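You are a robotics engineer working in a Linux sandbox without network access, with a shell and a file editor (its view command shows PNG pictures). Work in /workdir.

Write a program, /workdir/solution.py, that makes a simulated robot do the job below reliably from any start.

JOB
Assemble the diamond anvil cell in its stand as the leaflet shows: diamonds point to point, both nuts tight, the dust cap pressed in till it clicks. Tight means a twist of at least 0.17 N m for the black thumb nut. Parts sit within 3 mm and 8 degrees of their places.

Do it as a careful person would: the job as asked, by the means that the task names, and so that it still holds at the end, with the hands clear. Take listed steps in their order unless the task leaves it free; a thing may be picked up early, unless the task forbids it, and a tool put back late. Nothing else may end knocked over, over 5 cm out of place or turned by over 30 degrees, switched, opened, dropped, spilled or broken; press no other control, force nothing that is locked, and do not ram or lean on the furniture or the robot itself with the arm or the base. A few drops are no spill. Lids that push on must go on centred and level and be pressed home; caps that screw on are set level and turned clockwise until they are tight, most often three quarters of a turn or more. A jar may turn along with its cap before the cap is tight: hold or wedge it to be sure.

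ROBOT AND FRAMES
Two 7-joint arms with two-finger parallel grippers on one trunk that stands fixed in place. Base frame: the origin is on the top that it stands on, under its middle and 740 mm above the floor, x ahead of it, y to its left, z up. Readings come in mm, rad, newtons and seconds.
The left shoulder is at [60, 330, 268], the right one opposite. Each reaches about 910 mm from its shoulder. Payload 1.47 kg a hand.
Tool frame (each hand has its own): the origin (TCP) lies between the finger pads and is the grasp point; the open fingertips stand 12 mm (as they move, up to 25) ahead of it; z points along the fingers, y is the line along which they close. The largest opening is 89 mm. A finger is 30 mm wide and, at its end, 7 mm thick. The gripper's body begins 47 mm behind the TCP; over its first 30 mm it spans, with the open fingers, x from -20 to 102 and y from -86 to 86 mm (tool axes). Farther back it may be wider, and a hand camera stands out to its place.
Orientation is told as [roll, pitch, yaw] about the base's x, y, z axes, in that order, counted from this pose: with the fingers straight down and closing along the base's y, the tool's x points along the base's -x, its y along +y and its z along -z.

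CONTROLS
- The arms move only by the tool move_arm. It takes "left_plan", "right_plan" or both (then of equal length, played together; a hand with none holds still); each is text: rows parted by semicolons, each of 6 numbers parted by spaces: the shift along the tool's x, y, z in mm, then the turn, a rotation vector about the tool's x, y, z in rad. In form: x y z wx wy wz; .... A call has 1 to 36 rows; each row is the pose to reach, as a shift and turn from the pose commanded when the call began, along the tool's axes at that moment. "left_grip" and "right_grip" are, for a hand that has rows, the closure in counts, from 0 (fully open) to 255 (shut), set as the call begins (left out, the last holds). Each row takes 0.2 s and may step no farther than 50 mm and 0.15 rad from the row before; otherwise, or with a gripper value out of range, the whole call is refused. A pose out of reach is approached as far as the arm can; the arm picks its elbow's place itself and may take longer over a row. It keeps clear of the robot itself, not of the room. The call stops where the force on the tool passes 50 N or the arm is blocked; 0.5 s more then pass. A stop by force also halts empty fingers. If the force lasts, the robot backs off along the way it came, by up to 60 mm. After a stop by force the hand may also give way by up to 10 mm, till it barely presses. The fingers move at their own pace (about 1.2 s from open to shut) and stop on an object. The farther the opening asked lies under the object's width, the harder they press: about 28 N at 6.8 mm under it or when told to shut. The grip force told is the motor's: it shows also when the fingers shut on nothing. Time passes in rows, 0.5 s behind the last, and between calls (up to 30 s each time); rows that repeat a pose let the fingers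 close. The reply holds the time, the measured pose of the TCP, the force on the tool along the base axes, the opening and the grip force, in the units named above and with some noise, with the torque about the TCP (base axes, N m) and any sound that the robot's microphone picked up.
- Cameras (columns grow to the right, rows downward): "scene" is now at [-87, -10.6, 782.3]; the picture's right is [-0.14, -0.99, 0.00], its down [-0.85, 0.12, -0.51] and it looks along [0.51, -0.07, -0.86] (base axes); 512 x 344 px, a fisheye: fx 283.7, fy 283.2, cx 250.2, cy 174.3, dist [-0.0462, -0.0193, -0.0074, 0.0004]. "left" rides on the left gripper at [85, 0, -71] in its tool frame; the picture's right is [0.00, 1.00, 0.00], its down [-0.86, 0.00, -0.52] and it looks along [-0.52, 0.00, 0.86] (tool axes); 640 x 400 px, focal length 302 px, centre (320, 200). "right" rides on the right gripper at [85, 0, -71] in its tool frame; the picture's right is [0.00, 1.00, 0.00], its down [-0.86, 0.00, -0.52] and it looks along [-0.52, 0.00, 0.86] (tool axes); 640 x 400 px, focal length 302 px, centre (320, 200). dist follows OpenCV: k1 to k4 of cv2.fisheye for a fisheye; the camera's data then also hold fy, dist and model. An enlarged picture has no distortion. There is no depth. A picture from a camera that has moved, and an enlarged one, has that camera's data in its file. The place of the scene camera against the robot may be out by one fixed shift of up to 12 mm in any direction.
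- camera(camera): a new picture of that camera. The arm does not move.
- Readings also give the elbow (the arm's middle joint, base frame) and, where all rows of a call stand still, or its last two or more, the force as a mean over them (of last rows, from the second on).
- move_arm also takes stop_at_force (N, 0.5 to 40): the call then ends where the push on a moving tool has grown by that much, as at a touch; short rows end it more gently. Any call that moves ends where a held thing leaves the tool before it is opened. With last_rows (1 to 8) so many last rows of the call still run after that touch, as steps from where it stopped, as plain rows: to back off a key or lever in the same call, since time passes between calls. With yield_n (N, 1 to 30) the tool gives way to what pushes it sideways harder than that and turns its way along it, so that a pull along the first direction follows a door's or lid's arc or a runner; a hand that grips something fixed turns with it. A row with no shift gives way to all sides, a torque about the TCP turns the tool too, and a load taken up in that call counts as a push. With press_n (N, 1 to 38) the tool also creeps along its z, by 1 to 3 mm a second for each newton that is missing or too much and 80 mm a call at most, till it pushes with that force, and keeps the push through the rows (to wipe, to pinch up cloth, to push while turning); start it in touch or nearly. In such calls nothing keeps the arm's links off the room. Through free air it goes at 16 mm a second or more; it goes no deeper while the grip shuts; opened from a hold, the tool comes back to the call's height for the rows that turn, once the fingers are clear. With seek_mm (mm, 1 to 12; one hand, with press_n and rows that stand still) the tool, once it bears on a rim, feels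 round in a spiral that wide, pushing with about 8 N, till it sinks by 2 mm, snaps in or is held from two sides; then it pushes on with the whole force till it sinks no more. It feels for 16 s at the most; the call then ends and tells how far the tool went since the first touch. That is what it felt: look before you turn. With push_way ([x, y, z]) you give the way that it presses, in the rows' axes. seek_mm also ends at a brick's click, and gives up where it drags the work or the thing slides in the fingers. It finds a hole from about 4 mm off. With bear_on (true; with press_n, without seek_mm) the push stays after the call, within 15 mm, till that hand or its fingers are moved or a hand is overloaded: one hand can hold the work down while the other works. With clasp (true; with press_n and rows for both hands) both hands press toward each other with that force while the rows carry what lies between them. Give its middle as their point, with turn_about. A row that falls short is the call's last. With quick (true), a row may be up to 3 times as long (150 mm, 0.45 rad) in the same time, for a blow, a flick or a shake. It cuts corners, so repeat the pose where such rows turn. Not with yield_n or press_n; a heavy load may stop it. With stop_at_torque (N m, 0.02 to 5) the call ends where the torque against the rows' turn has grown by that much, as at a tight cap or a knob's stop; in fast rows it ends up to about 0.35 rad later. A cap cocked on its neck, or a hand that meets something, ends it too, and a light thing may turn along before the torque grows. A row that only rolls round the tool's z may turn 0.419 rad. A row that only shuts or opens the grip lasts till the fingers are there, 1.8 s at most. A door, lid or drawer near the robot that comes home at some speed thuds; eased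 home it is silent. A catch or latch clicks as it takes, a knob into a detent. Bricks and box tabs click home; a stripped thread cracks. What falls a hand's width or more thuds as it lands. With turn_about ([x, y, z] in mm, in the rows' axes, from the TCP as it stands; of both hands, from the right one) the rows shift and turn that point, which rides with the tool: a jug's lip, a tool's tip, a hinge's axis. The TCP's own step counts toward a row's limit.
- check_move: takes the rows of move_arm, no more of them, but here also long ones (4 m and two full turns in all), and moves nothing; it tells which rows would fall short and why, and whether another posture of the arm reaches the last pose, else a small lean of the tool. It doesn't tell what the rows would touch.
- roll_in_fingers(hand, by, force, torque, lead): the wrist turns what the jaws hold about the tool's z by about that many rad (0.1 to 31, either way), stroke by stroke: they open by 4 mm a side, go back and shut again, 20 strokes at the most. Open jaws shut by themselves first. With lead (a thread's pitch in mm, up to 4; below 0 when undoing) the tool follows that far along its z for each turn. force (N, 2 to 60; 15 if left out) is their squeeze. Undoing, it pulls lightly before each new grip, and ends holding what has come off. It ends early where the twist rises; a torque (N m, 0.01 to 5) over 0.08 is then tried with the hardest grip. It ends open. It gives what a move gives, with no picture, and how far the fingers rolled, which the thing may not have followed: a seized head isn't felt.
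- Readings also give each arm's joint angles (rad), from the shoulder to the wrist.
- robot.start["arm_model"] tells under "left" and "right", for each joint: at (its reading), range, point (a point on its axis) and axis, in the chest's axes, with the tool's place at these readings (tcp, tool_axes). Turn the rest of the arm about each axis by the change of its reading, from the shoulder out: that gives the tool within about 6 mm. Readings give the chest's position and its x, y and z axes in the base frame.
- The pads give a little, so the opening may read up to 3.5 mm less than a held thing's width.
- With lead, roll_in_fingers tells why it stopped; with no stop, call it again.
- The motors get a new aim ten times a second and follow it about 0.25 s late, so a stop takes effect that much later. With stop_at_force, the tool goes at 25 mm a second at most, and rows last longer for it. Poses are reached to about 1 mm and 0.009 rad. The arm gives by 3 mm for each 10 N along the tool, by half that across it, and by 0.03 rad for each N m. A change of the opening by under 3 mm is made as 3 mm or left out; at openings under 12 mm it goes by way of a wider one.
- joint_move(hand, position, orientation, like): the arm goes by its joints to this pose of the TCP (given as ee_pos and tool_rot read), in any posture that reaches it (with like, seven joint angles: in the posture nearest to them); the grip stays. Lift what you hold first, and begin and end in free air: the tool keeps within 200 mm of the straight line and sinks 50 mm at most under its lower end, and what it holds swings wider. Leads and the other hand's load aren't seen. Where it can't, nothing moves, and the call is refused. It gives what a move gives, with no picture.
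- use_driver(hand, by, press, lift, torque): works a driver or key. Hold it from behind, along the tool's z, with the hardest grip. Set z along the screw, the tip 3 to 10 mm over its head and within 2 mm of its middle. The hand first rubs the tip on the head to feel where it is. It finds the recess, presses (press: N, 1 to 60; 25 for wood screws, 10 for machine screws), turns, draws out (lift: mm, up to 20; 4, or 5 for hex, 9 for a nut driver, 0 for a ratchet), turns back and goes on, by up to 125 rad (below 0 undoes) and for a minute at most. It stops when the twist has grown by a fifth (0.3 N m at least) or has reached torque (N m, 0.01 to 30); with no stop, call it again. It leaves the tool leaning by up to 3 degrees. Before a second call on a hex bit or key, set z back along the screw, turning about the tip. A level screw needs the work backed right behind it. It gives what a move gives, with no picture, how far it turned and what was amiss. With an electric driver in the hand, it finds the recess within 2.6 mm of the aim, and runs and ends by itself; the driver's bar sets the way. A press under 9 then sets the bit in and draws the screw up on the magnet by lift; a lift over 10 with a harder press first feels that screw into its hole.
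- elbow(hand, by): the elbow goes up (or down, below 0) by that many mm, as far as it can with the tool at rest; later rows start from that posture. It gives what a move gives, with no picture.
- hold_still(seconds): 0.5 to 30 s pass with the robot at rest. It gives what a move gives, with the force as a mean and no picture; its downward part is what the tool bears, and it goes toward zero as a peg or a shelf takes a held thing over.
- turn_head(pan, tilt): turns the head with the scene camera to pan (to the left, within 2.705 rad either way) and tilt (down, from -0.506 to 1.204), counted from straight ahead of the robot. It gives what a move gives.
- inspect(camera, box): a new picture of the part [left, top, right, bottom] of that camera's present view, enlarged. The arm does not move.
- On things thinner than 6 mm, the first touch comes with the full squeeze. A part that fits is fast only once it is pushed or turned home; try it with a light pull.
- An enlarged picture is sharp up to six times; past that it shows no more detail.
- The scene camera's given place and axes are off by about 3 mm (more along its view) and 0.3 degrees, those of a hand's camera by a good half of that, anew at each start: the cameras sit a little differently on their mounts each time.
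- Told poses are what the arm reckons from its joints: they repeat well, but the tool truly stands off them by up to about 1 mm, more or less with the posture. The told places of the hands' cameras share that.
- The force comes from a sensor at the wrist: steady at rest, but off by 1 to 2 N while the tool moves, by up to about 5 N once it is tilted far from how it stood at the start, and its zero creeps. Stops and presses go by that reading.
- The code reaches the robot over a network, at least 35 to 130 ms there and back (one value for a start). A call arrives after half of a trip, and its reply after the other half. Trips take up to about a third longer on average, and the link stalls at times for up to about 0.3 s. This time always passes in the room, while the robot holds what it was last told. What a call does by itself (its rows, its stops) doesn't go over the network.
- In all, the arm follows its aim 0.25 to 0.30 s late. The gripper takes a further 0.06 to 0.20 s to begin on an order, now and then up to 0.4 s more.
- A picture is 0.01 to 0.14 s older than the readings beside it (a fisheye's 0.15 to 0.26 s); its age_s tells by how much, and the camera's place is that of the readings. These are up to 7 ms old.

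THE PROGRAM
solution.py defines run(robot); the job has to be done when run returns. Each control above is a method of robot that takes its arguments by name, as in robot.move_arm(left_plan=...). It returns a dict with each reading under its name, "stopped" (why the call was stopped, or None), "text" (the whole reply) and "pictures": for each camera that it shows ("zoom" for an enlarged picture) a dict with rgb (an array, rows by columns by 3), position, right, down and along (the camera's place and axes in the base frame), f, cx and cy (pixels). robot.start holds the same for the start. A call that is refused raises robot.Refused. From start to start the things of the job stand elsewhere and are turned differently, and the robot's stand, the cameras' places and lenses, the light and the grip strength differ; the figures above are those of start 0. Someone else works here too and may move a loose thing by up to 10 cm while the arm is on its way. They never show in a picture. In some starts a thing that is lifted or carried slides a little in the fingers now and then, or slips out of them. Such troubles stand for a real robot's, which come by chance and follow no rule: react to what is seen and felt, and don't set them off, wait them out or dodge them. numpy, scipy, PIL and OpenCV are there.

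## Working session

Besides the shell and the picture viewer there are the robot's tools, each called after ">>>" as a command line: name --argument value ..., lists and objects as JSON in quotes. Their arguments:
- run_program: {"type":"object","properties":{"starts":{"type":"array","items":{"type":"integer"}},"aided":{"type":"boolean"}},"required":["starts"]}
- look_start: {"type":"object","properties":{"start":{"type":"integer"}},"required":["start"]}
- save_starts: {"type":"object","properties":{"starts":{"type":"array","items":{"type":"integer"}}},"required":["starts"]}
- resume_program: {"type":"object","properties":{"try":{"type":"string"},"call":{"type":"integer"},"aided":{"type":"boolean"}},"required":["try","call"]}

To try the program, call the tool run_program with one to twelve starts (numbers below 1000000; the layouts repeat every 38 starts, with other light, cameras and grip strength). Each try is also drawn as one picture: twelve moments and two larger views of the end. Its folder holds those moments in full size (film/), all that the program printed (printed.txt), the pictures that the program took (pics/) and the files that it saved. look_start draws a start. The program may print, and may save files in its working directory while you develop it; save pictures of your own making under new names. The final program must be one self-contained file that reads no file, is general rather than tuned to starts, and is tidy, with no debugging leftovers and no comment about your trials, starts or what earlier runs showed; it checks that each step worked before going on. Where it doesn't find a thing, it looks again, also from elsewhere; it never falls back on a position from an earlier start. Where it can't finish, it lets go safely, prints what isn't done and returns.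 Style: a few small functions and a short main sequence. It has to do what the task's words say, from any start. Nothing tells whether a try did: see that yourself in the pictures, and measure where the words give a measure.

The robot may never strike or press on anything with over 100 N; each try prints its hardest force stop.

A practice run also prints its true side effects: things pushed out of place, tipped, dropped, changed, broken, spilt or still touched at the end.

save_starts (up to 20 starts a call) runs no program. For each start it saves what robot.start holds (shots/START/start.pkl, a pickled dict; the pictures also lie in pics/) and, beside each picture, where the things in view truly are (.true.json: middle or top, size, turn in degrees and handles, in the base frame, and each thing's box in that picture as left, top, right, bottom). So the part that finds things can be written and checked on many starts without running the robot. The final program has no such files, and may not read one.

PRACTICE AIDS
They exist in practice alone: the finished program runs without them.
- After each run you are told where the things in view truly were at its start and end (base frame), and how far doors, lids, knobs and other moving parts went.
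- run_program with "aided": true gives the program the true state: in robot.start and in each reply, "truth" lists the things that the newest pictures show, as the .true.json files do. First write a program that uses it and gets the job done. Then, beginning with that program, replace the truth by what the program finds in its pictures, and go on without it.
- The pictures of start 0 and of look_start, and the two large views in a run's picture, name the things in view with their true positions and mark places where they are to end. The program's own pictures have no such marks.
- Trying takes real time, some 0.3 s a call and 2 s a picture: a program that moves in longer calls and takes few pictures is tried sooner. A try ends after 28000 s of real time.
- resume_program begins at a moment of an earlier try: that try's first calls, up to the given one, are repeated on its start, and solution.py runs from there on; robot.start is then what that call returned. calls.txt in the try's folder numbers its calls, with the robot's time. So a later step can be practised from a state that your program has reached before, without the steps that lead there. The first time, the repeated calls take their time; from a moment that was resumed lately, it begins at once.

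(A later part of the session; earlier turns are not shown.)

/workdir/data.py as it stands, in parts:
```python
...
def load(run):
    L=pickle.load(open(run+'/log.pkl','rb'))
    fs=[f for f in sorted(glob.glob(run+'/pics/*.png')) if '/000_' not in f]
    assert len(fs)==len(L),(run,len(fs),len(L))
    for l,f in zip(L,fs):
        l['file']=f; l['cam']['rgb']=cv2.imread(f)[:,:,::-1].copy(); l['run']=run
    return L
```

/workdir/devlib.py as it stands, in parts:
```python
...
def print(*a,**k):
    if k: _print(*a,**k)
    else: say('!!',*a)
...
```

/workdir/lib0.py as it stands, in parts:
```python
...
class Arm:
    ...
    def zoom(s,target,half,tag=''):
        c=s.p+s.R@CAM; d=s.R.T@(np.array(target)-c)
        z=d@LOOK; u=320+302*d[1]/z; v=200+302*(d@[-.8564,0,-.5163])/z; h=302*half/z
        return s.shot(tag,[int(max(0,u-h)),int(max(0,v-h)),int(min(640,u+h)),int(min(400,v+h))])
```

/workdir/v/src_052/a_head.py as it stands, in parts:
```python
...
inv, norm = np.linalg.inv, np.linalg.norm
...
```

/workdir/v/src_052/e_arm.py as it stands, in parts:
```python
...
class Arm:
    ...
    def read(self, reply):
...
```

>>> run_program --starts '[28,29,30,31,32,33,34,35,36,37]'

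```text
start 28: the program ran to its end; ended at 1493 s after 685 calls; force stops 0; side effects: none; picture: runs/052_start28/film.png
truly, at the start (base frame, mm): blue loading stand middle [383.0, -59.0, 13.0], turned 4.0 degrees; studded platen middle [334.0, 174.0, 46.0], turned 174.0 degrees; drilled platen middle [245.0, 78.0, 13.0], turned -78.0 degrees; diamond anvil middle [321.0, -235.0, 18.0], turned 86.0 degrees; copper gasket ring middle [266.0, -185.0, 15.0], turned -35.0 degrees; guide pin middle [380.0, -191.0, 38.0], turned 86.0 degrees; blue spring stack middle [416.0, -362.0, 5.0], turned -62.0 degrees; guide pin middle [376.0, -239.0, 38.0], turned 86.0 degrees; blue spring stack middle [430.0, -172.0, 5.0], turned -155.0 degrees; black thumb nut middle [402.0, -275.0, 16.0], turned 54.0 degrees; black thumb nut middle [422.0, -227.0, 9.0], turned -179.0 degrees; platen board middle [357.0, 113.0, 4.0], turned -96.0 degrees; anvil cell leaflet middle [611.0, -44.0, 133.0], turned -95.0 degrees; anvil board middle [311.0, -259.0, 11.0], turned -94.0 degrees; lint-free cloth middle [315.0, -583.0, 111.0], its own corners [[405.0, -653.0, 111.0], [385.0, -497.0, 112.0], [229.0, -514.0, 113.0], [249.0, -670.0, 111.0]], 100% lying open; sponge middle [508.0, -598.0, 126.0]
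truly, at the end (base frame, mm): blue loading stand middle [383.0, -59.0, 13.0], turned 4.0 degrees; brass rocker middle [384.0, -58.0, 33.0], turned 157.0 degrees; studded platen middle [384.0, -58.0, 57.0], turned -176.0 degrees; drilled platen middle [384.0, -58.0, 71.0], turned 4.0 degrees; diamond anvil middle [385.0, -58.0, 60.0], turned 66.0 degrees; guide pin middle [399.0, -41.0, 52.0], turned 52.0 degrees; blue spring stack middle [350.0, -60.0, 82.0], turned 62.0 degrees; guide pin middle [369.0, -76.0, 52.0], turned 49.0 degrees; blue spring stack middle [417.0, -56.0, 82.0], turned 130.0 degrees; black thumb nut middle [418.0, -56.0, 94.0], turned 43.0 degrees; black thumb nut middle [350.0, -61.0, 94.0], turned -175.0 degrees; red dust cap middle [384.0, -58.0, 81.0], turned 104.0 degrees; lint-free cloth middle [315.0, -583.0, 111.0], its own corners [[405.0, -653.0, 111.0], [385.0, -497.0, 112.0], [229.0, -514.0, 113.0], [249.0, -670.0, 111.0]], 100% lying open; sponge middle [508.0, -598.0, 126.0]; blue lab t-shirt middle [541.0, 340.0, 48.0], its own corners (two of the hem, then the upper outer ends) [[539.0, 435.0, 8.0], [559.0, 328.0, 6.0], [417.0, 429.0, 16.0], [605.0, 405.0, 5.0]], the middle of its top edge [501.0, 232.0, 8.0], 12% lying open; laundry basket middle [518.0, 334.0, 45.0], turned 176.0 degrees
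thumb nut: it has slipped from the fingers
thumb nut: it is not in sight

start 29: the program ran to its end; ended at 1485 s after 676 calls; force stops 0; side effects: none; picture: runs/052_start29/film.png
truly, at the start (base frame, mm): blue loading stand middle [317.0, -26.0, 13.0], turned -170.0 degrees; brass rocker middle [246.0, -253.0, 10.0], turned -67.0 degrees; diamond anvil middle [322.0, -253.0, 16.0], turned 127.0 degrees; studded platen middle [333.0, 122.0, 46.0], turned 144.0 degrees; drilled platen middle [200.0, 107.0, 12.0], turned -172.0 degrees; diamond anvil middle [360.0, -227.0, 18.0], turned 95.0 degrees; copper gasket ring middle [304.0, -209.0, 15.0], turned 90.0 degrees; guide pin middle [411.0, -174.0, 38.0], turned 95.0 degrees; blue spring stack middle [399.0, -362.0, 5.0], turned -94.0 degrees; guide pin middle [416.0, -222.0, 38.0], turned 95.0 degrees; blue spring stack middle [413.0, -133.0, 5.0], turned 74.0 degrees; black thumb nut middle [452.0, -242.0, 16.0], turned 153.0 degrees; black thumb nut middle [445.0, -186.0, 16.0], turned -77.0 degrees; anvil cell leaflet middle [610.0, 32.0, 133.0], turned -85.0 degrees; anvil board middle [354.0, -252.0, 11.0], turned -85.0 degrees; platen board middle [320.0, 128.0, 4.0], turned -92.0 degrees
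truly, at the end (base frame, mm): blue loading stand middle [317.0, -27.0, 13.0], turned -170.0 degrees; brass rocker middle [318.0, -26.0, 33.0], turned 31.0 degrees; studded platen middle [318.0, -26.0, 57.0], turned -170.0 degrees; drilled platen middle [318.0, -26.0, 71.0], turned -171.0 degrees; guide pin middle [331.0, -7.0, 52.0], turned 53.0 degrees; blue spring stack middle [284.0, -31.0, 82.0], turned 165.0 degrees; guide pin middle [304.0, -45.0, 52.0], turned 54.0 degrees; blue spring stack middle [351.0, -21.0, 82.0], turned -8.0 degrees; black thumb nut middle [284.0, -32.0, 94.0], turned 175.0 degrees; black thumb nut middle [351.0, -20.0, 94.0], turned -77.0 degrees; red dust cap middle [318.0, -26.0, 81.0], turned -98.0 degrees; lint-free cloth middle [411.0, -571.0, 111.0], its own corners [[512.0, -626.0, 111.0], [467.0, -475.0, 112.0], [315.0, -518.0, 113.0], [360.0, -669.0, 111.0]], 100% lying open; blue lab t-shirt middle [483.0, 376.0, 48.0], its own corners (two of the hem, then the upper outer ends) [[466.0, 469.0, 8.0], [503.0, 367.0, 6.0], [347.0, 444.0, 16.0], [536.0, 451.0, 5.0]], the middle of its top edge [461.0, 263.0, 8.0], 12% lying open; laundry basket middle [462.0, 366.0, 45.0], turned -175.0 degrees; sponge middle [604.0, -555.0, 126.0]; platen board middle [320.0, 128.0, 4.0], turned -92.0 degrees
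brass rocker: it is not in sight
brass rocker: it is not in sight

start 30: the program ran to its end; ended at 1333 s after 579 calls; force stops 0; side effects: none; picture: runs/052_start30/film.png
truly, at the start (base frame, mm): blue loading stand middle [344.0, 14.0, 13.0], turned -169.0 degrees; studded platen middle [332.0, 135.0, 46.0], turned 22.0 degrees; drilled platen middle [211.0, 159.0, 14.0], turned -143.0 degrees; copper gasket ring middle [208.0, -165.0, 15.0], turned -31.0 degrees; guide pin middle [346.0, -147.0, 38.0], turned 92.0 degrees; blue spring stack middle [396.0, -258.0, 5.0], turned -149.0 degrees; guide pin middle [348.0, -195.0, 38.0], turned 92.0 degrees; black thumb nut middle [365.0, -312.0, 16.0], turned 50.0 degrees; anvil cell leaflet middle [563.0, 3.0, 133.0], turned -85.0 degrees; sponge middle [519.0, -537.0, 126.0]; lint-free cloth middle [325.0, -544.0, 111.0], its own corners [[423.0, -604.0, 111.0], [386.0, -451.0, 112.0], [233.0, -485.0, 113.0], [270.0, -638.0, 111.0]], 100% lying open; sponge middle [629.0, -533.0, 126.0]; platen board middle [269.0, 168.0, 4.0], turned -88.0 degrees; anvil board middle [285.0, -222.0, 11.0], turned -88.0 degrees; blue lab t-shirt middle [447.0, 399.0, 48.0], its own corners (two of the hem, then the upper outer ends) [[435.0, 492.0, 8.0], [466.0, 389.0, 6.0], [314.0, 473.0, 16.0], [504.0, 470.0, 5.0]], the middle of its top edge [419.0, 286.0, 8.0], 12% lying open; laundry basket middle [425.0, 390.0, 45.0], turned -178.0 degrees
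truly, at the end (base frame, mm): blue loading stand middle [344.0, 14.0, 13.0], turned -169.0 degrees; brass rocker middle [344.0, 15.0, 33.0], turned -1.0 degrees; studded platen middle [344.0, 15.0, 57.0], turned 11.0 degrees; drilled platen middle [344.0, 15.0, 71.0], turned -169.0 degrees; guide pin middle [357.0, 34.0, 52.0], turned 57.0 degrees; blue spring stack middle [377.0, 21.0, 82.0], turned -114.0 degrees; guide pin middle [331.0, -5.0, 52.0], turned 57.0 degrees; blue spring stack middle [310.0, 8.0, 82.0], turned -161.0 degrees; black thumb nut middle [377.0, 21.0, 94.0], turned 141.0 degrees; black thumb nut middle [311.0, 8.0, 94.0], turned 6.0 degrees; red dust cap middle [344.0, 15.0, 81.0], turned 19.0 degrees; lint-free cloth middle [325.0, -544.0, 111.0], its own corners [[423.0, -604.0, 111.0], [386.0, -451.0, 112.0], [233.0, -485.0, 113.0], [270.0, -638.0, 111.0]], 100% lying open; blue lab t-shirt middle [447.0, 399.0, 48.0], its own corners (two of the hem, then the upper outer ends) [[435.0, 492.0, 8.0], [466.0, 389.0, 6.0], [314.0, 473.0, 16.0], [504.0, 470.0, 5.0]], the middle of its top edge [419.0, 286.0, 8.0], 12% lying open; sponge middle [519.0, -537.0, 126.0]; laundry basket middle [425.0, 390.0, 45.0], turned -178.0 degrees; lint-free cloth middle [334.0, -743.0, 111.0], its own corners [[424.0, -814.0, 114.0], [406.0, -658.0, 111.0], [249.0, -674.0, 112.0], [268.0, -830.0, 111.0]], 100% lying open

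start 31: the program ran to its end; ended at 1451 s after 641 calls; force stops 0; side effects: none; picture: runs/052_start31/film.png
truly, at the start (base frame, mm): blue loading stand middle [388.0, -48.0, 13.0], turned -13.0 degrees; studded platen middle [321.0, 107.0, 46.0], turned 96.0 degrees; drilled platen middle [215.0, 90.0, 14.0], turned 69.0 degrees; diamond anvil middle [343.0, -224.0, 18.0], turned 93.0 degrees; copper gasket ring middle [215.0, -161.0, 7.0], turned -94.0 degrees; guide pin middle [397.0, -173.0, 38.0], turned 93.0 degrees; blue spring stack middle [383.0, -282.0, 13.0], turned 38.0 degrees; guide pin middle [399.0, -221.0, 38.0], turned 93.0 degrees; blue spring stack middle [432.0, -218.0, 13.0], turned 144.0 degrees; black thumb nut middle [419.0, -351.0, 11.0], turned 152.0 degrees; black thumb nut middle [337.0, -367.0, 8.0], turned -173.0 degrees; anvil cell leaflet middle [582.0, -33.0, 133.0], turned -90.0 degrees; sponge middle [551.0, -582.0, 126.0]; lint-free cloth middle [358.0, -581.0, 111.0], its own corners [[453.0, -645.0, 111.0], [421.0, -491.0, 112.0], [267.0, -520.0, 113.0], [298.0, -674.0, 111.0]], 100% lying open; sponge middle [661.0, -582.0, 126.0]; anvil board middle [337.0, -248.0, 11.0], turned -87.0 degrees
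truly, at the end (base frame, mm): blue loading stand middle [388.0, -48.0, 13.0], turned -13.0 degrees; studded platen middle [388.0, -47.0, 57.0], turned 167.0 degrees; drilled platen middle [389.0, -47.0, 71.0], turned 167.0 degrees; copper gasket ring middle [389.0, -47.0, 52.0], turned -151.0 degrees; guide pin middle [408.0, -35.0, 52.0], turned -177.0 degrees; blue spring stack middle [356.0, -39.0, 82.0], turned 123.0 degrees; guide pin middle [369.0, -59.0, 52.0], turned -177.0 degrees; blue spring stack middle [422.0, -55.0, 82.0], turned 97.0 degrees; black thumb nut middle [355.0, -40.0, 94.0], turned 87.0 degrees; black thumb nut middle [422.0, -55.0, 94.0], turned 101.0 degrees; red dust cap middle [389.0, -47.0, 81.0], turned 60.0 degrees; lint-free cloth middle [358.0, -581.0, 111.0], its own corners [[453.0, -645.0, 111.0], [421.0, -491.0, 112.0], [267.0, -520.0, 113.0], [298.0, -674.0, 111.0]], 100% lying open; blue lab t-shirt middle [514.0, 356.0, 48.0], its own corners (two of the hem, then the upper outer ends) [[505.0, 450.0, 8.0], [533.0, 345.0, 6.0], [384.0, 435.0, 16.0], [573.0, 425.0, 5.0]], the middle of its top edge [482.0, 245.0, 8.0], 12% lying open; laundry basket middle [491.0, 347.0, 45.0], turned -180.0 degrees; sponge middle [551.0, -582.0, 126.0]; platen board middle [317.0, 139.0, 4.0], turned -96.0 degrees
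copper gasket: the fingers did not close on it

start 32: the program ran to its end; ended at 1729 s after 764 calls; force stops 0; side effects: none; picture: runs/052_start32/film.png
truly, at the start (base frame, mm): blue loading stand middle [229.0, -39.0, 13.0], turned -157.0 degrees; studded platen middle [354.0, 131.0, 46.0], turned 84.0 degrees; drilled platen middle [240.0, 142.0, 14.0], turned -132.0 degrees; copper gasket ring middle [168.0, -244.0, 15.0], turned -52.0 degrees; guide pin middle [328.0, -194.0, 38.0], turned 83.0 degrees; blue spring stack middle [334.0, -158.0, 5.0], turned 95.0 degrees; guide pin middle [322.0, -242.0, 38.0], turned 83.0 degrees; blue spring stack middle [352.0, -291.0, 13.0], turned -72.0 degrees; black thumb nut middle [311.0, -337.0, 16.0], turned 83.0 degrees; anvil cell leaflet middle [541.0, -96.0, 133.0], turned -97.0 degrees; sponge middle [436.0, -607.0, 126.0]; lint-free cloth middle [244.0, -582.0, 111.0], its own corners [[331.0, -657.0, 111.0], [318.0, -500.0, 112.0], [162.0, -510.0, 113.0], [174.0, -666.0, 111.0]], 100% lying open; sponge middle [545.0, -620.0, 126.0]; anvil board middle [256.0, -258.0, 11.0], turned -97.0 degrees; platen board middle [296.0, 137.0, 4.0], turned -96.0 degrees; blue lab t-shirt middle [515.0, 329.0, 48.0], its own corners (two of the hem, then the upper outer ends) [[518.0, 423.0, 8.0], [532.0, 316.0, 6.0], [395.0, 424.0, 16.0], [582.0, 390.0, 5.0]], the middle of its top edge [469.0, 222.0, 8.0], 12% lying open
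truly, at the end (base frame, mm): blue loading stand middle [229.0, -39.0, 13.0], turned -157.0 degrees; studded platen middle [230.0, -39.0, 57.0], turned -157.0 degrees; drilled platen middle [230.0, -38.0, 71.0], turned 22.0 degrees; diamond anvil middle [230.0, -39.0, 60.0], turned 83.0 degrees; guide pin middle [239.0, -17.0, 52.0], turned 45.0 degrees; blue spring stack middle [262.0, -26.0, 82.0], turned 33.0 degrees; guide pin middle [221.0, -60.0, 52.0], turned -156.0 degrees; blue spring stack middle [198.0, -51.0, 82.0], turned -54.0 degrees; black thumb nut middle [199.0, -52.0, 94.0], turned 146.0 degrees; black thumb nut middle [261.0, -26.0, 94.0], turned 91.0 degrees; red dust cap middle [230.0, -38.0, 81.0], turned -59.0 degrees; lint-free cloth middle [244.0, -582.0, 111.0], its own corners [[331.0, -657.0, 111.0], [318.0, -500.0, 112.0], [162.0, -510.0, 113.0], [174.0, -666.0, 111.0]], 100% lying open; sponge middle [436.0, -607.0, 126.0]; blue lab t-shirt middle [515.0, 329.0, 48.0], its own corners (two of the hem, then the upper outer ends) [[518.0, 423.0, 8.0], [532.0, 316.0, 6.0], [395.0, 424.0, 16.0], [582.0, 390.0, 5.0]], the middle of its top edge [469.0, 222.0, 8.0], 12% lying open; laundry basket middle [491.0, 323.0, 45.0], turned 173.0 degrees; sponge middle [545.0, -620.0, 126.0]
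studded platen: it has slipped from the fingers
thumb nut: it has slipped from the fingers
thumb nut: it has slipped from the fingers

start 33: the program ran to its end; ended at 1295 s after 575 calls; force stops 0; side effects: none; picture: runs/052_start33/film.png
truly, at the start (base frame, mm): blue loading stand middle [330.0, -9.0, 13.0], turned -84.0 degrees; studded platen middle [310.0, 133.0, 46.0], turned -122.0 degrees; drilled platen middle [165.0, 111.0, 10.0], turned -85.0 degrees; diamond anvil middle [331.0, -182.0, 18.0], turned 97.0 degrees; copper gasket ring middle [243.0, -233.0, 15.0], turned -91.0 degrees; guide pin middle [381.0, -127.0, 38.0], turned 97.0 degrees; blue spring stack middle [352.0, -137.0, 13.0], turned 73.0 degrees; guide pin middle [387.0, -175.0, 38.0], turned 97.0 degrees; blue spring stack middle [421.0, -88.0, 5.0], turned 83.0 degrees; black thumb nut middle [544.0, -248.0, 8.0], turned 46.0 degrees; black thumb nut middle [415.0, -309.0, 8.0], turned 60.0 degrees; lint-free cloth middle [391.0, -524.0, 111.0], its own corners [[493.0, -576.0, 111.0], [444.0, -427.0, 112.0], [294.0, -473.0, 113.0], [343.0, -622.0, 111.0]], 100% lying open; sponge middle [583.0, -503.0, 126.0]; anvil cell leaflet middle [544.0, 80.0, 133.0], turned -83.0 degrees; anvil board middle [326.0, -206.0, 11.0], turned -83.0 degrees; sponge middle [692.0, -490.0, 126.0]
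truly, at the end (base frame, mm): blue loading stand middle [330.0, -9.0, 13.0], turned -84.0 degrees; studded platen middle [331.0, -8.0, 57.0], turned -84.0 degrees; drilled platen middle [331.0, -9.0, 71.0], turned -84.0 degrees; guide pin middle [349.0, -23.0, 52.0], turned 117.0 degrees; blue spring stack middle [335.0, -43.0, 82.0], turned 88.0 degrees; guide pin middle [313.0, 6.0, 52.0], turned 123.0 degrees; blue spring stack middle [328.0, 25.0, 82.0], turned 51.0 degrees; black thumb nut middle [327.0, 25.0, 94.0], turned 83.0 degrees; black thumb nut middle [335.0, -42.0, 94.0], turned 14.0 degrees; red dust cap middle [331.0, -9.0, 81.0], turned 170.0 degrees; lint-free cloth middle [391.0, -524.0, 111.0], its own corners [[493.0, -576.0, 111.0], [444.0, -427.0, 112.0], [294.0, -473.0, 113.0], [343.0, -622.0, 111.0]], 100% lying open; blue lab t-shirt middle [439.0, 425.0, 48.0], its own corners (two of the hem, then the upper outer ends) [[420.0, 517.0, 8.0], [459.0, 417.0, 6.0], [301.0, 489.0, 16.0], [490.0, 501.0, 5.0]], the middle of its top edge [420.0, 311.0, 8.0], 12% lying open; laundry basket middle [418.0, 414.0, 45.0], turned -173.0 degrees; lint-free cloth middle [415.0, -722.0, 111.0], its own corners [[510.0, -786.0, 114.0], [480.0, -632.0, 111.0], [325.0, -660.0, 112.0], [355.0, -814.0, 111.0]], 100% lying open; sponge middle [583.0, -503.0, 126.0]; platen board middle [280.0, 181.0, 4.0], turned -83.0 degrees

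start 34: the program ran to its end; ended at 1424 s after 625 calls; force stops 0; side effects: none; picture: runs/052_start34/film.png
truly, at the start (base frame, mm): blue loading stand middle [323.0, -56.0, 13.0], turned -82.0 degrees; studded platen middle [302.0, 93.0, 46.0], turned -155.0 degrees; drilled platen middle [184.0, 143.0, 14.0], turned 70.0 degrees; diamond anvil middle [268.0, -234.0, 18.0], turned 88.0 degrees; copper gasket ring middle [148.0, -259.0, 11.0], turned 73.0 degrees; guide pin middle [325.0, -188.0, 38.0], turned 88.0 degrees; blue spring stack middle [360.0, -176.0, 13.0], turned -156.0 degrees; guide pin middle [324.0, -236.0, 38.0], turned 88.0 degrees; blue spring stack middle [291.0, -371.0, 5.0], turned -163.0 degrees; black thumb nut middle [349.0, -275.0, 16.0], turned -105.0 degrees; black thumb nut middle [345.0, -346.0, 16.0], turned -43.0 degrees; anvil cell leaflet middle [507.0, -68.0, 133.0], turned -90.0 degrees; lint-free cloth middle [273.0, -581.0, 111.0], its own corners [[366.0, -649.0, 111.0], [341.0, -493.0, 112.0], [185.0, -516.0, 113.0], [210.0, -671.0, 111.0]], 100% lying open; sponge middle [466.0, -590.0, 126.0]; platen board middle [281.0, 129.0, 4.0], turned -89.0 degrees; sponge middle [576.0, -594.0, 126.0]
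truly, at the end (base frame, mm): blue loading stand middle [320.0, -54.0, 13.0], turned -85.0 degrees; studded platen middle [320.0, -54.0, 57.0], turned 95.0 degrees; drilled platen middle [321.0, -55.0, 71.0], turned 94.0 degrees; guide pin middle [338.0, -69.0, 52.0], turned 113.0 degrees; blue spring stack middle [323.0, -89.0, 82.0], turned 179.0 degrees; guide pin middle [302.0, -40.0, 52.0], turned 122.0 degrees; black thumb nut middle [323.0, -88.0, 94.0], turned -155.0 degrees; black thumb nut middle [317.0, -21.0, 94.0], turned 4.0 degrees; red dust cap middle [321.0, -55.0, 81.0], turned -163.0 degrees; lint-free cloth middle [273.0, -581.0, 111.0], its own corners [[366.0, -649.0, 111.0], [341.0, -493.0, 112.0], [185.0, -516.0, 113.0], [210.0, -671.0, 111.0]], 100% lying open; sponge middle [466.0, -590.0, 126.0]; blue lab t-shirt middle [469.0, 348.0, 48.0], its own corners (two of the hem, then the upper outer ends) [[465.0, 443.0, 8.0], [488.0, 337.0, 6.0], [343.0, 433.0, 16.0], [532.0, 415.0, 5.0]], the middle of its top edge [433.0, 239.0, 8.0], 12% lying open; laundry basket middle [446.0, 341.0, 45.0], turned 178.0 degrees; sponge middle [576.0, -594.0, 126.0]; platen board middle [281.0, 129.0, 4.0], turned -89.0 degrees; lint-free cloth middle [266.0, -781.0, 111.0], its own corners [[349.0, -859.0, 114.0], [344.0, -702.0, 111.0], [187.0, -705.0, 112.0], [192.0, -862.0, 111.0]], 100% lying open
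studded platen: the stand is not where it was

start 35: the program ran to its end; ended at 1393 s after 597 calls; force stops 0; side effects: none; picture: runs/052_start35/film.png
truly, at the start (base frame, mm): blue loading stand middle [387.0, -19.0, 13.0], turned -79.0 degrees; studded platen middle [363.0, 130.0, 46.0], turned -48.0 degrees; drilled platen middle [215.0, 177.0, 14.0], turned 36.0 degrees; copper gasket ring middle [292.0, -127.0, 15.0], turned 109.0 degrees; guide pin middle [404.0, -143.0, 38.0], turned 96.0 degrees; blue spring stack middle [443.0, -237.0, 13.0], turned 38.0 degrees; guide pin middle [409.0, -191.0, 38.0], turned 96.0 degrees; blue spring stack middle [450.0, -116.0, 5.0], turned 129.0 degrees; black thumb nut middle [463.0, -292.0, 10.0], turned -159.0 degrees; black thumb nut middle [422.0, -328.0, 8.0], turned -73.0 degrees; anvil cell leaflet middle [594.0, -4.0, 133.0], turned -84.0 degrees; sponge middle [599.0, -523.0, 126.0]; lint-free cloth middle [406.0, -540.0, 111.0], its own corners [[507.0, -595.0, 111.0], [461.0, -444.0, 112.0], [310.0, -487.0, 113.0], [356.0, -638.0, 111.0]], 100% lying open; platen board middle [299.0, 165.0, 4.0], turned -81.0 degrees; sponge middle [708.0, -512.0, 126.0]; blue lab t-shirt middle [473.0, 407.0, 48.0], its own corners (two of the hem, then the upper outer ends) [[456.0, 500.0, 8.0], [493.0, 399.0, 6.0], [336.0, 474.0, 16.0], [526.0, 482.0, 5.0]], the middle of its top edge [452.0, 294.0, 8.0], 12% lying open
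truly, at the end (base frame, mm): blue loading stand middle [387.0, -19.0, 13.0], turned -79.0 degrees; studded platen middle [387.0, -19.0, 57.0], turned -79.0 degrees; drilled platen middle [387.0, -19.0, 71.0], turned -80.0 degrees; guide pin middle [406.0, -32.0, 52.0], turned 110.0 degrees; blue spring stack middle [381.0, 15.0, 82.0], turned 44.0 degrees; guide pin middle [368.0, -6.0, 52.0], turned 127.0 degrees; blue spring stack middle [394.0, -53.0, 82.0], turned -2.0 degrees; black thumb nut middle [381.0, 14.0, 94.0], turned 163.0 degrees; black thumb nut middle [394.0, -52.0, 94.0], turned -130.0 degrees; red dust cap middle [387.0, -19.0, 81.0], turned -132.0 degrees; lint-free cloth middle [406.0, -540.0, 111.0], its own corners [[507.0, -595.0, 111.0], [461.0, -444.0, 112.0], [310.0, -487.0, 113.0], [356.0, -638.0, 111.0]], 100% lying open; blue lab t-shirt middle [473.0, 407.0, 48.0], its own corners (two of the hem, then the upper outer ends) [[456.0, 500.0, 8.0], [493.0, 399.0, 6.0], [336.0, 474.0, 16.0], [526.0, 482.0, 5.0]], the middle of its top edge [452.0, 294.0, 8.0], 12% lying open; laundry basket middle [452.0, 397.0, 45.0], turned -174.0 degrees; platen board middle [299.0, 165.0, 4.0], turned -81.0 degrees; sponge middle [599.0, -523.0, 126.0]; lint-free cloth middle [426.0, -739.0, 111.0], its own corners [[519.0, -805.0, 114.0], [492.0, -650.0, 111.0], [337.0, -675.0, 112.0], [364.0, -830.0, 111.0]], 100% lying open

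start 36: the program ran to its end; ended at 1706 s after 753 calls; force stops 0; side effects: none; picture: runs/052_start36/film.png
truly, at the start (base frame, mm): blue loading stand middle [269.0, -83.0, 13.0], turned 178.0 degrees; diamond anvil middle [281.0, -308.0, 16.0], turned -118.0 degrees; studded platen middle [390.0, 54.0, 46.0], turned 95.0 degrees; drilled platen middle [290.0, 103.0, 14.0], turned 78.0 degrees; diamond anvil middle [323.0, -292.0, 18.0], turned 88.0 degrees; copper gasket ring middle [207.0, -302.0, 12.0], turned 55.0 degrees; guide pin middle [381.0, -246.0, 38.0], turned 88.0 degrees; blue spring stack middle [421.0, -417.0, 5.0], turned 3.0 degrees; guide pin middle [379.0, -294.0, 38.0], turned 88.0 degrees; blue spring stack middle [430.0, -228.0, 5.0], turned -72.0 degrees; black thumb nut middle [422.0, -318.0, 11.0], turned 93.0 degrees; black thumb nut middle [433.0, -376.0, 13.0], turned 88.0 degrees; lint-free cloth middle [327.0, -639.0, 111.0], its own corners [[419.0, -707.0, 111.0], [395.0, -552.0, 112.0], [239.0, -573.0, 113.0], [263.0, -729.0, 111.0]], 100% lying open; sponge middle [520.0, -650.0, 126.0]; anvil cell leaflet middle [605.0, -149.0, 133.0], turned -92.0 degrees; sponge middle [630.0, -654.0, 126.0]
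truly, at the end (base frame, mm): blue loading stand middle [269.0, -83.0, 13.0], turned 178.0 degrees; brass rocker middle [269.0, -82.0, 33.0], turned -105.0 degrees; studded platen middle [269.0, -82.0, 57.0], turned 178.0 degrees; drilled platen middle [269.0, -82.0, 71.0], turned 178.0 degrees; guide pin middle [286.0, -66.0, 52.0], turned -168.0 degrees; blue spring stack middle [235.0, -80.0, 82.0], turned 102.0 degrees; guide pin middle [252.0, -98.0, 52.0], turned -165.0 degrees; blue spring stack middle [303.0, -83.0, 82.0], turned -162.0 degrees; black thumb nut middle [303.0, -83.0, 94.0], turned -163.0 degrees; black thumb nut middle [235.0, -81.0, 94.0], turned -128.0 degrees; red dust cap middle [269.0, -82.0, 81.0], turned 112.0 degrees; lint-free cloth middle [327.0, -639.0, 111.0], its own corners [[419.0, -707.0, 111.0], [395.0, -552.0, 112.0], [239.0, -573.0, 113.0], [263.0, -729.0, 111.0]], 100% lying open; blue lab t-shirt middle [528.0, 289.0, 48.0], its own corners (two of the hem, then the upper outer ends) [[524.0, 383.0, 8.0], [547.0, 278.0, 6.0], [402.0, 375.0, 16.0], [591.0, 356.0, 5.0]], the middle of its top edge [491.0, 180.0, 8.0], 12% lying open; sponge middle [520.0, -650.0, 126.0]; laundry basket middle [505.0, 282.0, 45.0], turned 178.0 degrees; anvil board middle [314.0, -315.0, 11.0], turned -92.0 degrees
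dust cap: it has slipped from the fingers

start 37: the program ran to its end; ended at 1627 s after 720 calls; force stops 0; side effects: none; picture: runs/052_start37/film.png
truly, at the start (base frame, mm): blue loading stand middle [366.0, -48.0, 13.0], turned -94.0 degrees; brass rocker middle [246.0, -217.0, 14.0], turned 109.0 degrees; diamond anvil middle [322.0, -194.0, 16.0], turned -99.0 degrees; studded platen middle [339.0, 120.0, 46.0], turned 94.0 degrees; drilled platen middle [206.0, 53.0, 14.0], turned -147.0 degrees; diamond anvil middle [340.0, -253.0, 18.0], turned 96.0 degrees; copper gasket ring middle [269.0, -264.0, 15.0], turned -120.0 degrees; guide pin middle [391.0, -199.0, 38.0], turned 96.0 degrees; blue spring stack middle [451.0, -315.0, 7.0], turned 96.0 degrees; guide pin middle [396.0, -247.0, 38.0], turned 96.0 degrees; blue spring stack middle [388.0, -158.0, 7.0], turned 180.0 degrees; black thumb nut middle [434.0, -180.0, 9.0], turned 157.0 degrees; black thumb nut middle [427.0, -241.0, 16.0], turned -77.0 degrees; red dust cap middle [326.0, -406.0, 9.0], turned 113.0 degrees; anvil cell leaflet middle [570.0, -16.0, 133.0], turned -78.0 degrees; lint-free cloth middle [396.0, -596.0, 111.0], its own corners [[498.0, -649.0, 111.0], [450.0, -499.0, 112.0], [300.0, -544.0, 113.0], [347.0, -694.0, 111.0]], 100% lying open
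truly, at the end (base frame, mm): blue loading stand middle [366.0, -48.0, 13.0], turned -94.0 degrees; studded platen middle [367.0, -48.0, 57.0], turned 86.0 degrees; drilled platen middle [367.0, -47.0, 71.0], turned -95.0 degrees; diamond anvil middle [367.0, -48.0, 60.0], turned 167.0 degrees; guide pin middle [351.0, -30.0, 52.0], turned 131.0 degrees; blue spring stack middle [363.0, -82.0, 82.0], turned 53.0 degrees; guide pin middle [382.0, -66.0, 52.0], turned 125.0 degrees; black thumb nut middle [364.0, -82.0, 94.0], turned 120.0 degrees; black thumb nut middle [369.0, -14.0, 94.0], turned -101.0 degrees; red dust cap middle [367.0, -47.0, 81.0], turned 159.0 degrees; lint-free cloth middle [396.0, -596.0, 111.0], its own corners [[498.0, -649.0, 111.0], [450.0, -499.0, 112.0], [300.0, -544.0, 113.0], [347.0, -694.0, 111.0]], 100% lying open; blue lab t-shirt middle [455.0, 352.0, 48.0], its own corners (two of the hem, then the upper outer ends) [[437.0, 445.0, 8.0], [475.0, 344.0, 6.0], [318.0, 418.0, 16.0], [507.0, 428.0, 5.0]], the middle of its top edge [435.0, 238.0, 8.0], 12% lying open; laundry basket middle [433.0, 342.0, 45.0], turned -174.0 degrees; sponge middle [589.0, -577.0, 126.0]; platen board middle [282.0, 116.0, 4.0], turned -86.0 degrees; lint-free cloth middle [418.0, -795.0, 111.0], its own corners [[512.0, -860.0, 114.0], [484.0, -705.0, 111.0], [329.0, -731.0, 112.0], [357.0, -886.0, 111.0]], 100% lying open
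diamond anvil: the fingers did not close on it
dust cap: it has slipped from the fingers
```

```bash
cd /workdir; ls runs/052_start34/pics | tail -8; cat runs/052_start34/pics/$(ls runs/052_start34/pics | grep json | tail -1); grep -n "roll" runs/052_start34/calls.txt; grep -c inspect runs/052_start34/calls.txt; for d in runs/052_*; do echo $d $(ls $d/pics/*.png | wc -l) $(grep -c "inspect\|camera" $d/calls.txt) $(grep -c "Not done" $d/printed.txt); cmp $d/solution.py solution.py; done
```

```text
663_zoom.json
663_zoom.png
666_zoom.json
666_zoom.png
669_zoom.json
669_zoom.png
672_zoom.json
672_zoom.png
{"position": [293.3, 57.3, 279.7], "right": [0.9739, 0.2269, 0.0023], "down": [0.1929, -0.8335, 0.5178], "along": [0.1194, -0.5039, -0.8555], "f": 794.1, "cx": 321.3, "cy": 234.2, "age_s": 0.139}506:506 963.3 s roll_in_fingers
507:507 1025.6 s roll_in_fingers
508:508 1052.1 s roll_in_fingers
538:538 1161.2 s roll_in_fingers
539:539 1222.5 s roll_in_fingers
540:540 1257.5 s roll_in_fingers
561:561 1300.1 s roll_in_fingers
576:576 1334.0 s roll_in_fingers
130
runs/052_start28 159 156 0
runs/052_start29 167 164 0
runs/052_start30 133 130 0
runs/052_start31 149 146 0
runs/052_start32 173 170 0
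runs/052_start33 133 130 0
runs/052_start34 145 142 0
runs/052_start35 135 132 0
runs/052_start36 155 152 0
runs/052_start37 163 160 0
```

```bash
cd /workdir && cat > t61.py <<'EOF'
import json,glob,sys,numpy as np,cv2
ST={28:(384,-58),29:(318,-26),30:(344,15),31:(389,-47),32:(230,-39),33:(331,-9),34:(321,-55),35:(387,-19),36:(269,-82),37:(367,-48)}
def cam(j,p):
    d=np.array(p)-j['position']; z=d@j['along']; return np.array([j['cx']+j['f']*(d@j['right'])/z,j['cy']+j['f']*(d@j['down'])/z]),z
def crop(f,j,p,half,S=190):
    im=cv2.imread(f); c,z=cam(j,p); k=S/(2*half*j['f']/z)
    return cv2.warpAffine(im,np.array([[k,0,S/2-k*c[0]],[0,k,S/2-k*c[1]]]),(S,S),flags=cv2.INTER_AREA)
rows=[]
for s,(x,y) in ST.items():
    Z=[]
    for f in sorted(glob.glob('runs/052_start%d/pics/*zoom.png'%s),key=lambda f:int(f.split('/')[-1].split('_')[0])):
        j=json.load(open(f[:-3]+'json')); h,w=cv2.imread(f).shape[:2]
        e=[(np.linalg.norm(cam(j,(x,y,z))[0]-(w/2,h/2))*cam(j,(x,y,z))[1]/j['f'],z) for z in range(20,100)]
        err,z=min(e); half=w/2*cam(j,(x,y,z))[1]/j['f']; Z.append((f,j,err,z,half))
    def pick(lo,hi,small=True,k=-1):
        c=[t for t in Z if t[2]<4 and lo<=t[3]<=hi and (t[4]<40)==small and t[1]['position'][2]>215]
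        return c[k] if c else None
    row=[]
    for (lo,hi,sm,k,zc,half) in ((28,37,1,-1,35,20),(39,47,1,-1,44,20),(48,56,1,-1,52,20),(57,66,1,-1,60,20),(64,78,0,-2,70,56),(64,78,0,-1,70,56)):
        t=pick(lo,hi,bool(sm),k); im=crop(t[0],t[1],(x,y,zc),half) if t else np.zeros((190,190,3),'u1')
        cv2.putText(im,'%d #%s'%(s,t[0].split('/')[-1][:3] if t else '-'),(2,12),0,.42,(0,255,255),1); row.append(im)
    rows.append(np.hstack(row))
cv2.imwrite('v/a.png',np.vstack(rows[:5])); cv2.imwrite('v/b.png',np.vstack(rows[5:]))
EOF
python3 t61.py
```

```text
(no output)
```

View /workdir/v/a.png

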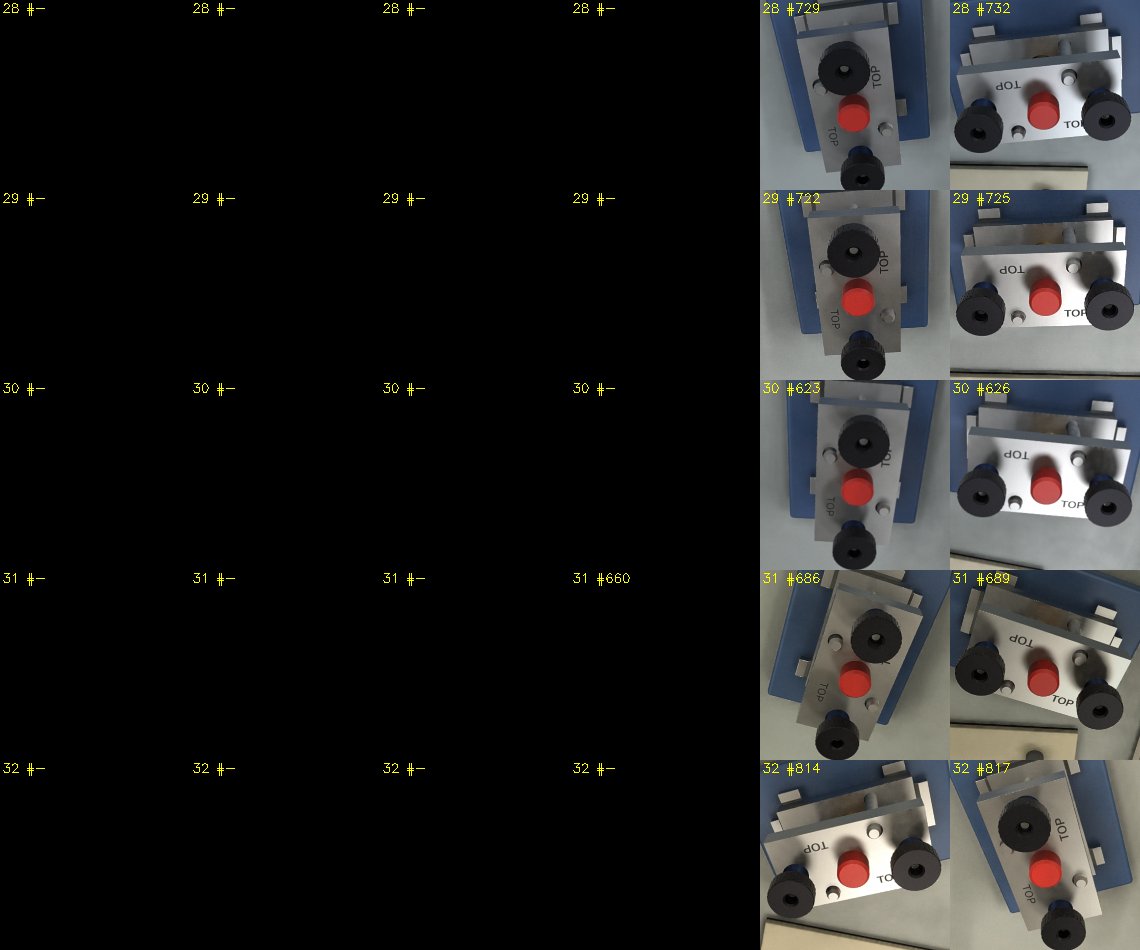

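View /workdir/v/b.png

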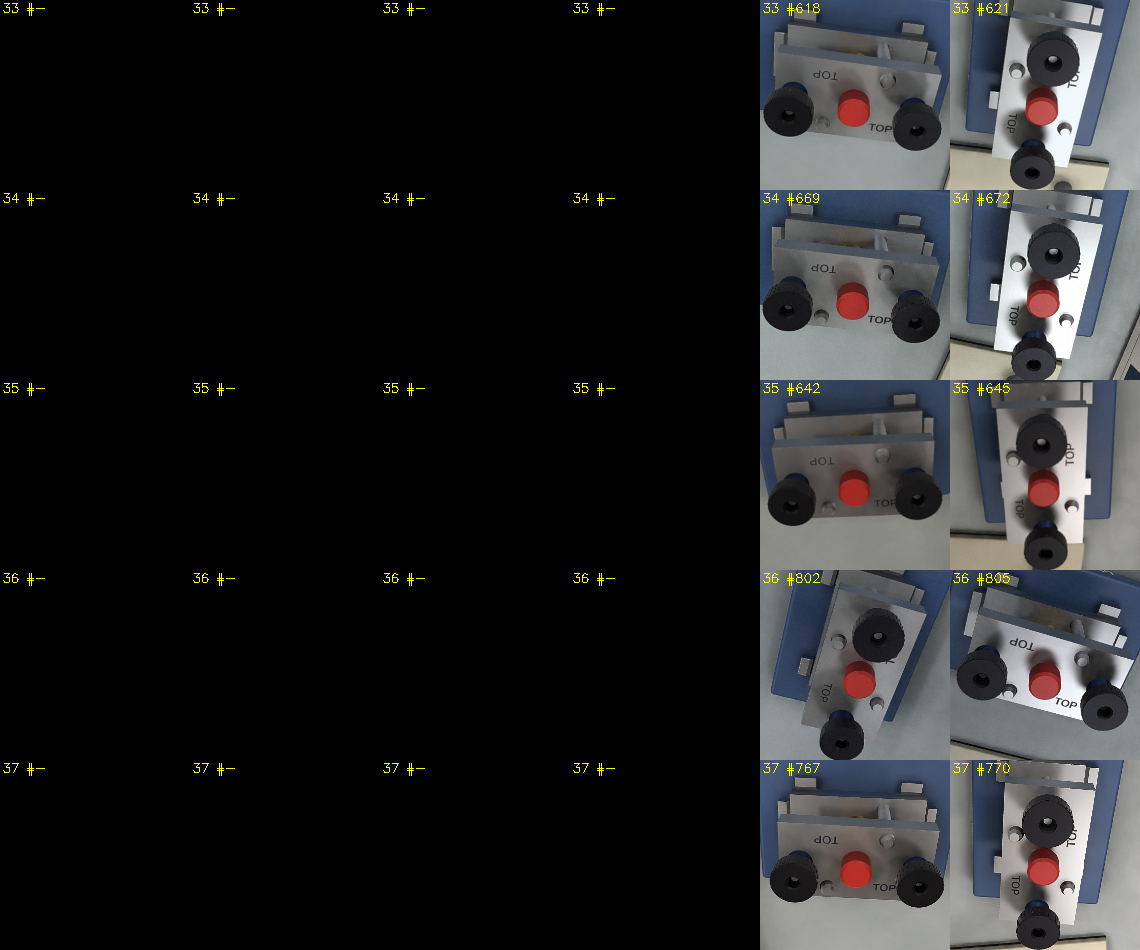

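```bash
cd /workdir && python3 - <<'EOF'
exec(open('t61.py').read().split('rows=[]')[0])
s=33;x,y=ST[s]
for f in sorted(glob.glob('runs/052_start%d/pics/*zoom.png'%s))[38:72]:
    j=json.load(open(f[:-3]+'json')); h,w=cv2.imread(f).shape[:2]
    err,z=min((np.linalg.norm(cam(j,(x,y,z))[0]-(w/2,h/2))*cam(j,(x,y,z))[1]/j['f'],z) for z in range(20,100))
    print(f[-12:-9],w,h,'err %.1f z %d half %.0f camz %.0f'%(err,z,w/2*cam(j,(x,y,z))[1]/j['f'],j['position'][2]),j['f'],j['cx'],j['cy'])
EOF
```

```text
166 640 400 err 118.3 z 99 half 26 camz 224 1700.0 334.1 276.1
169 640 400 err 84.6 z 99 half 20 camz 224 1700.0 339.7 281.7
174 640 400 err 83.2 z 99 half 36 camz 219 773.7 317.4 230.8
177 640 400 err 140.7 z 20 half 100 camz 218 768.8 309.8 234.4
188 640 400 err 83.6 z 99 half 76 camz 192 428.0 312.9 123.4
189 640 400 err 14.7 z 20 half 114 camz 192 477.1 505.9 316.2
199 640 400 err 4.4 z 22 half 98 camz 230 768.8 314.9 231.8
202 640 400 err 2.3 z 23 half 98 camz 229 768.8 314.9 231.8
208 640 400 err 94.9 z 99 half 17 camz 217 1700.0 322.8 276.1
211 640 400 err 142.5 z 99 half 25 camz 216 1700.0 328.5 287.3
222 640 400 err 82.6 z 99 half 29 camz 190 1149.5 337.1 -38.1
223 640 400 err 12.0 z 20 half 113 camz 190 479.0 132.1 317.5
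234 640 400 err 2.3 z 34 half 45 camz 244 1700.0 334.1 281.7
237 640 400 err 2.5 z 30 half 46 camz 243 1700.0 328.5 281.7
240 640 400 err 117.3 z 99 half 26 camz 225 1700.0 331.3 281.7
243 640 400 err 83.9 z 99 half 20 camz 225 1700.0 328.5 287.3
254 640 400 err 81.2 z 99 half 29 camz 190 1128.0 336.8 -3.7
255 640 400 err 10.6 z 20 half 112 camz 190 482.8 128.0 320.0
265 640 400 err 3.3 z 42 half 45 camz 254 1700.0 339.7 276.1
268 640 400 err 2.5 z 39 half 46 camz 253 1700.0 334.1 281.7
271 640 400 err 234.5 z 99 half 26 camz 224 1700.0 328.5 276.1
275 640 400 err 161.1 z 99 half 0 camz 213 1653.4 328.2 619.2
285 640 400 err 83.8 z 99 half 29 camz 190 1138.7 337.0 -60.4
286 640 400 err 12.0 z 20 half 113 camz 190 480.9 130.0 318.7
296 640 400 err 2.8 z 52 half 45 camz 262 1700.0 328.5 281.7
299 640 400 err 2.1 z 48 half 46 camz 262 1700.0 334.1 287.3
302 640 400 err 171.2 z 20 half 47 camz 229 1700.0 328.5 287.3
305 640 400 err 113.5 z 99 half 15 camz 229 1700.0 334.1 281.7
316 640 400 err 81.8 z 99 half 29 camz 190 1128.0 336.8 -0.0
317 640 400 err 12.2 z 20 half 113 camz 190 479.0 132.1 317.5
327 640 400 err 3.1 z 60 half 45 camz 271 1700.0 334.1 281.7
330 640 400 err 2.8 z 59 half 46 camz 272 1700.0 334.1 281.7
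333 640 400 err 121.3 z 20 half 120 camz 248 763.9 321.3 238.0
336 640 400 err 90.1 z 99 half 53 camz 248 763.9 325.1 238.0
```

```bash
cd /workdir && sed -i 's/(t\[4\]<40)==small/(35<t[4]<65)==small/; s/t\[2\]<4 /t[2]<6 /; s/((28,37,1,-1,35,20),(39,47,1,-1,44,20),(48,56,1,-1,52,20),(57,66,1,-1,60,20),(64,78,0,-2,70,56),(64,78,0,-1,70,56))/((26,35,1,0,35,18),(38,46,1,-1,44,18),(47,55,1,-1,52,18),(57,66,1,0,60,18),(56,66,1,-1,60,18),(76,88,1,-1,82,18))/' t61.py && python3 t61.py
```

```text
(no output)
```

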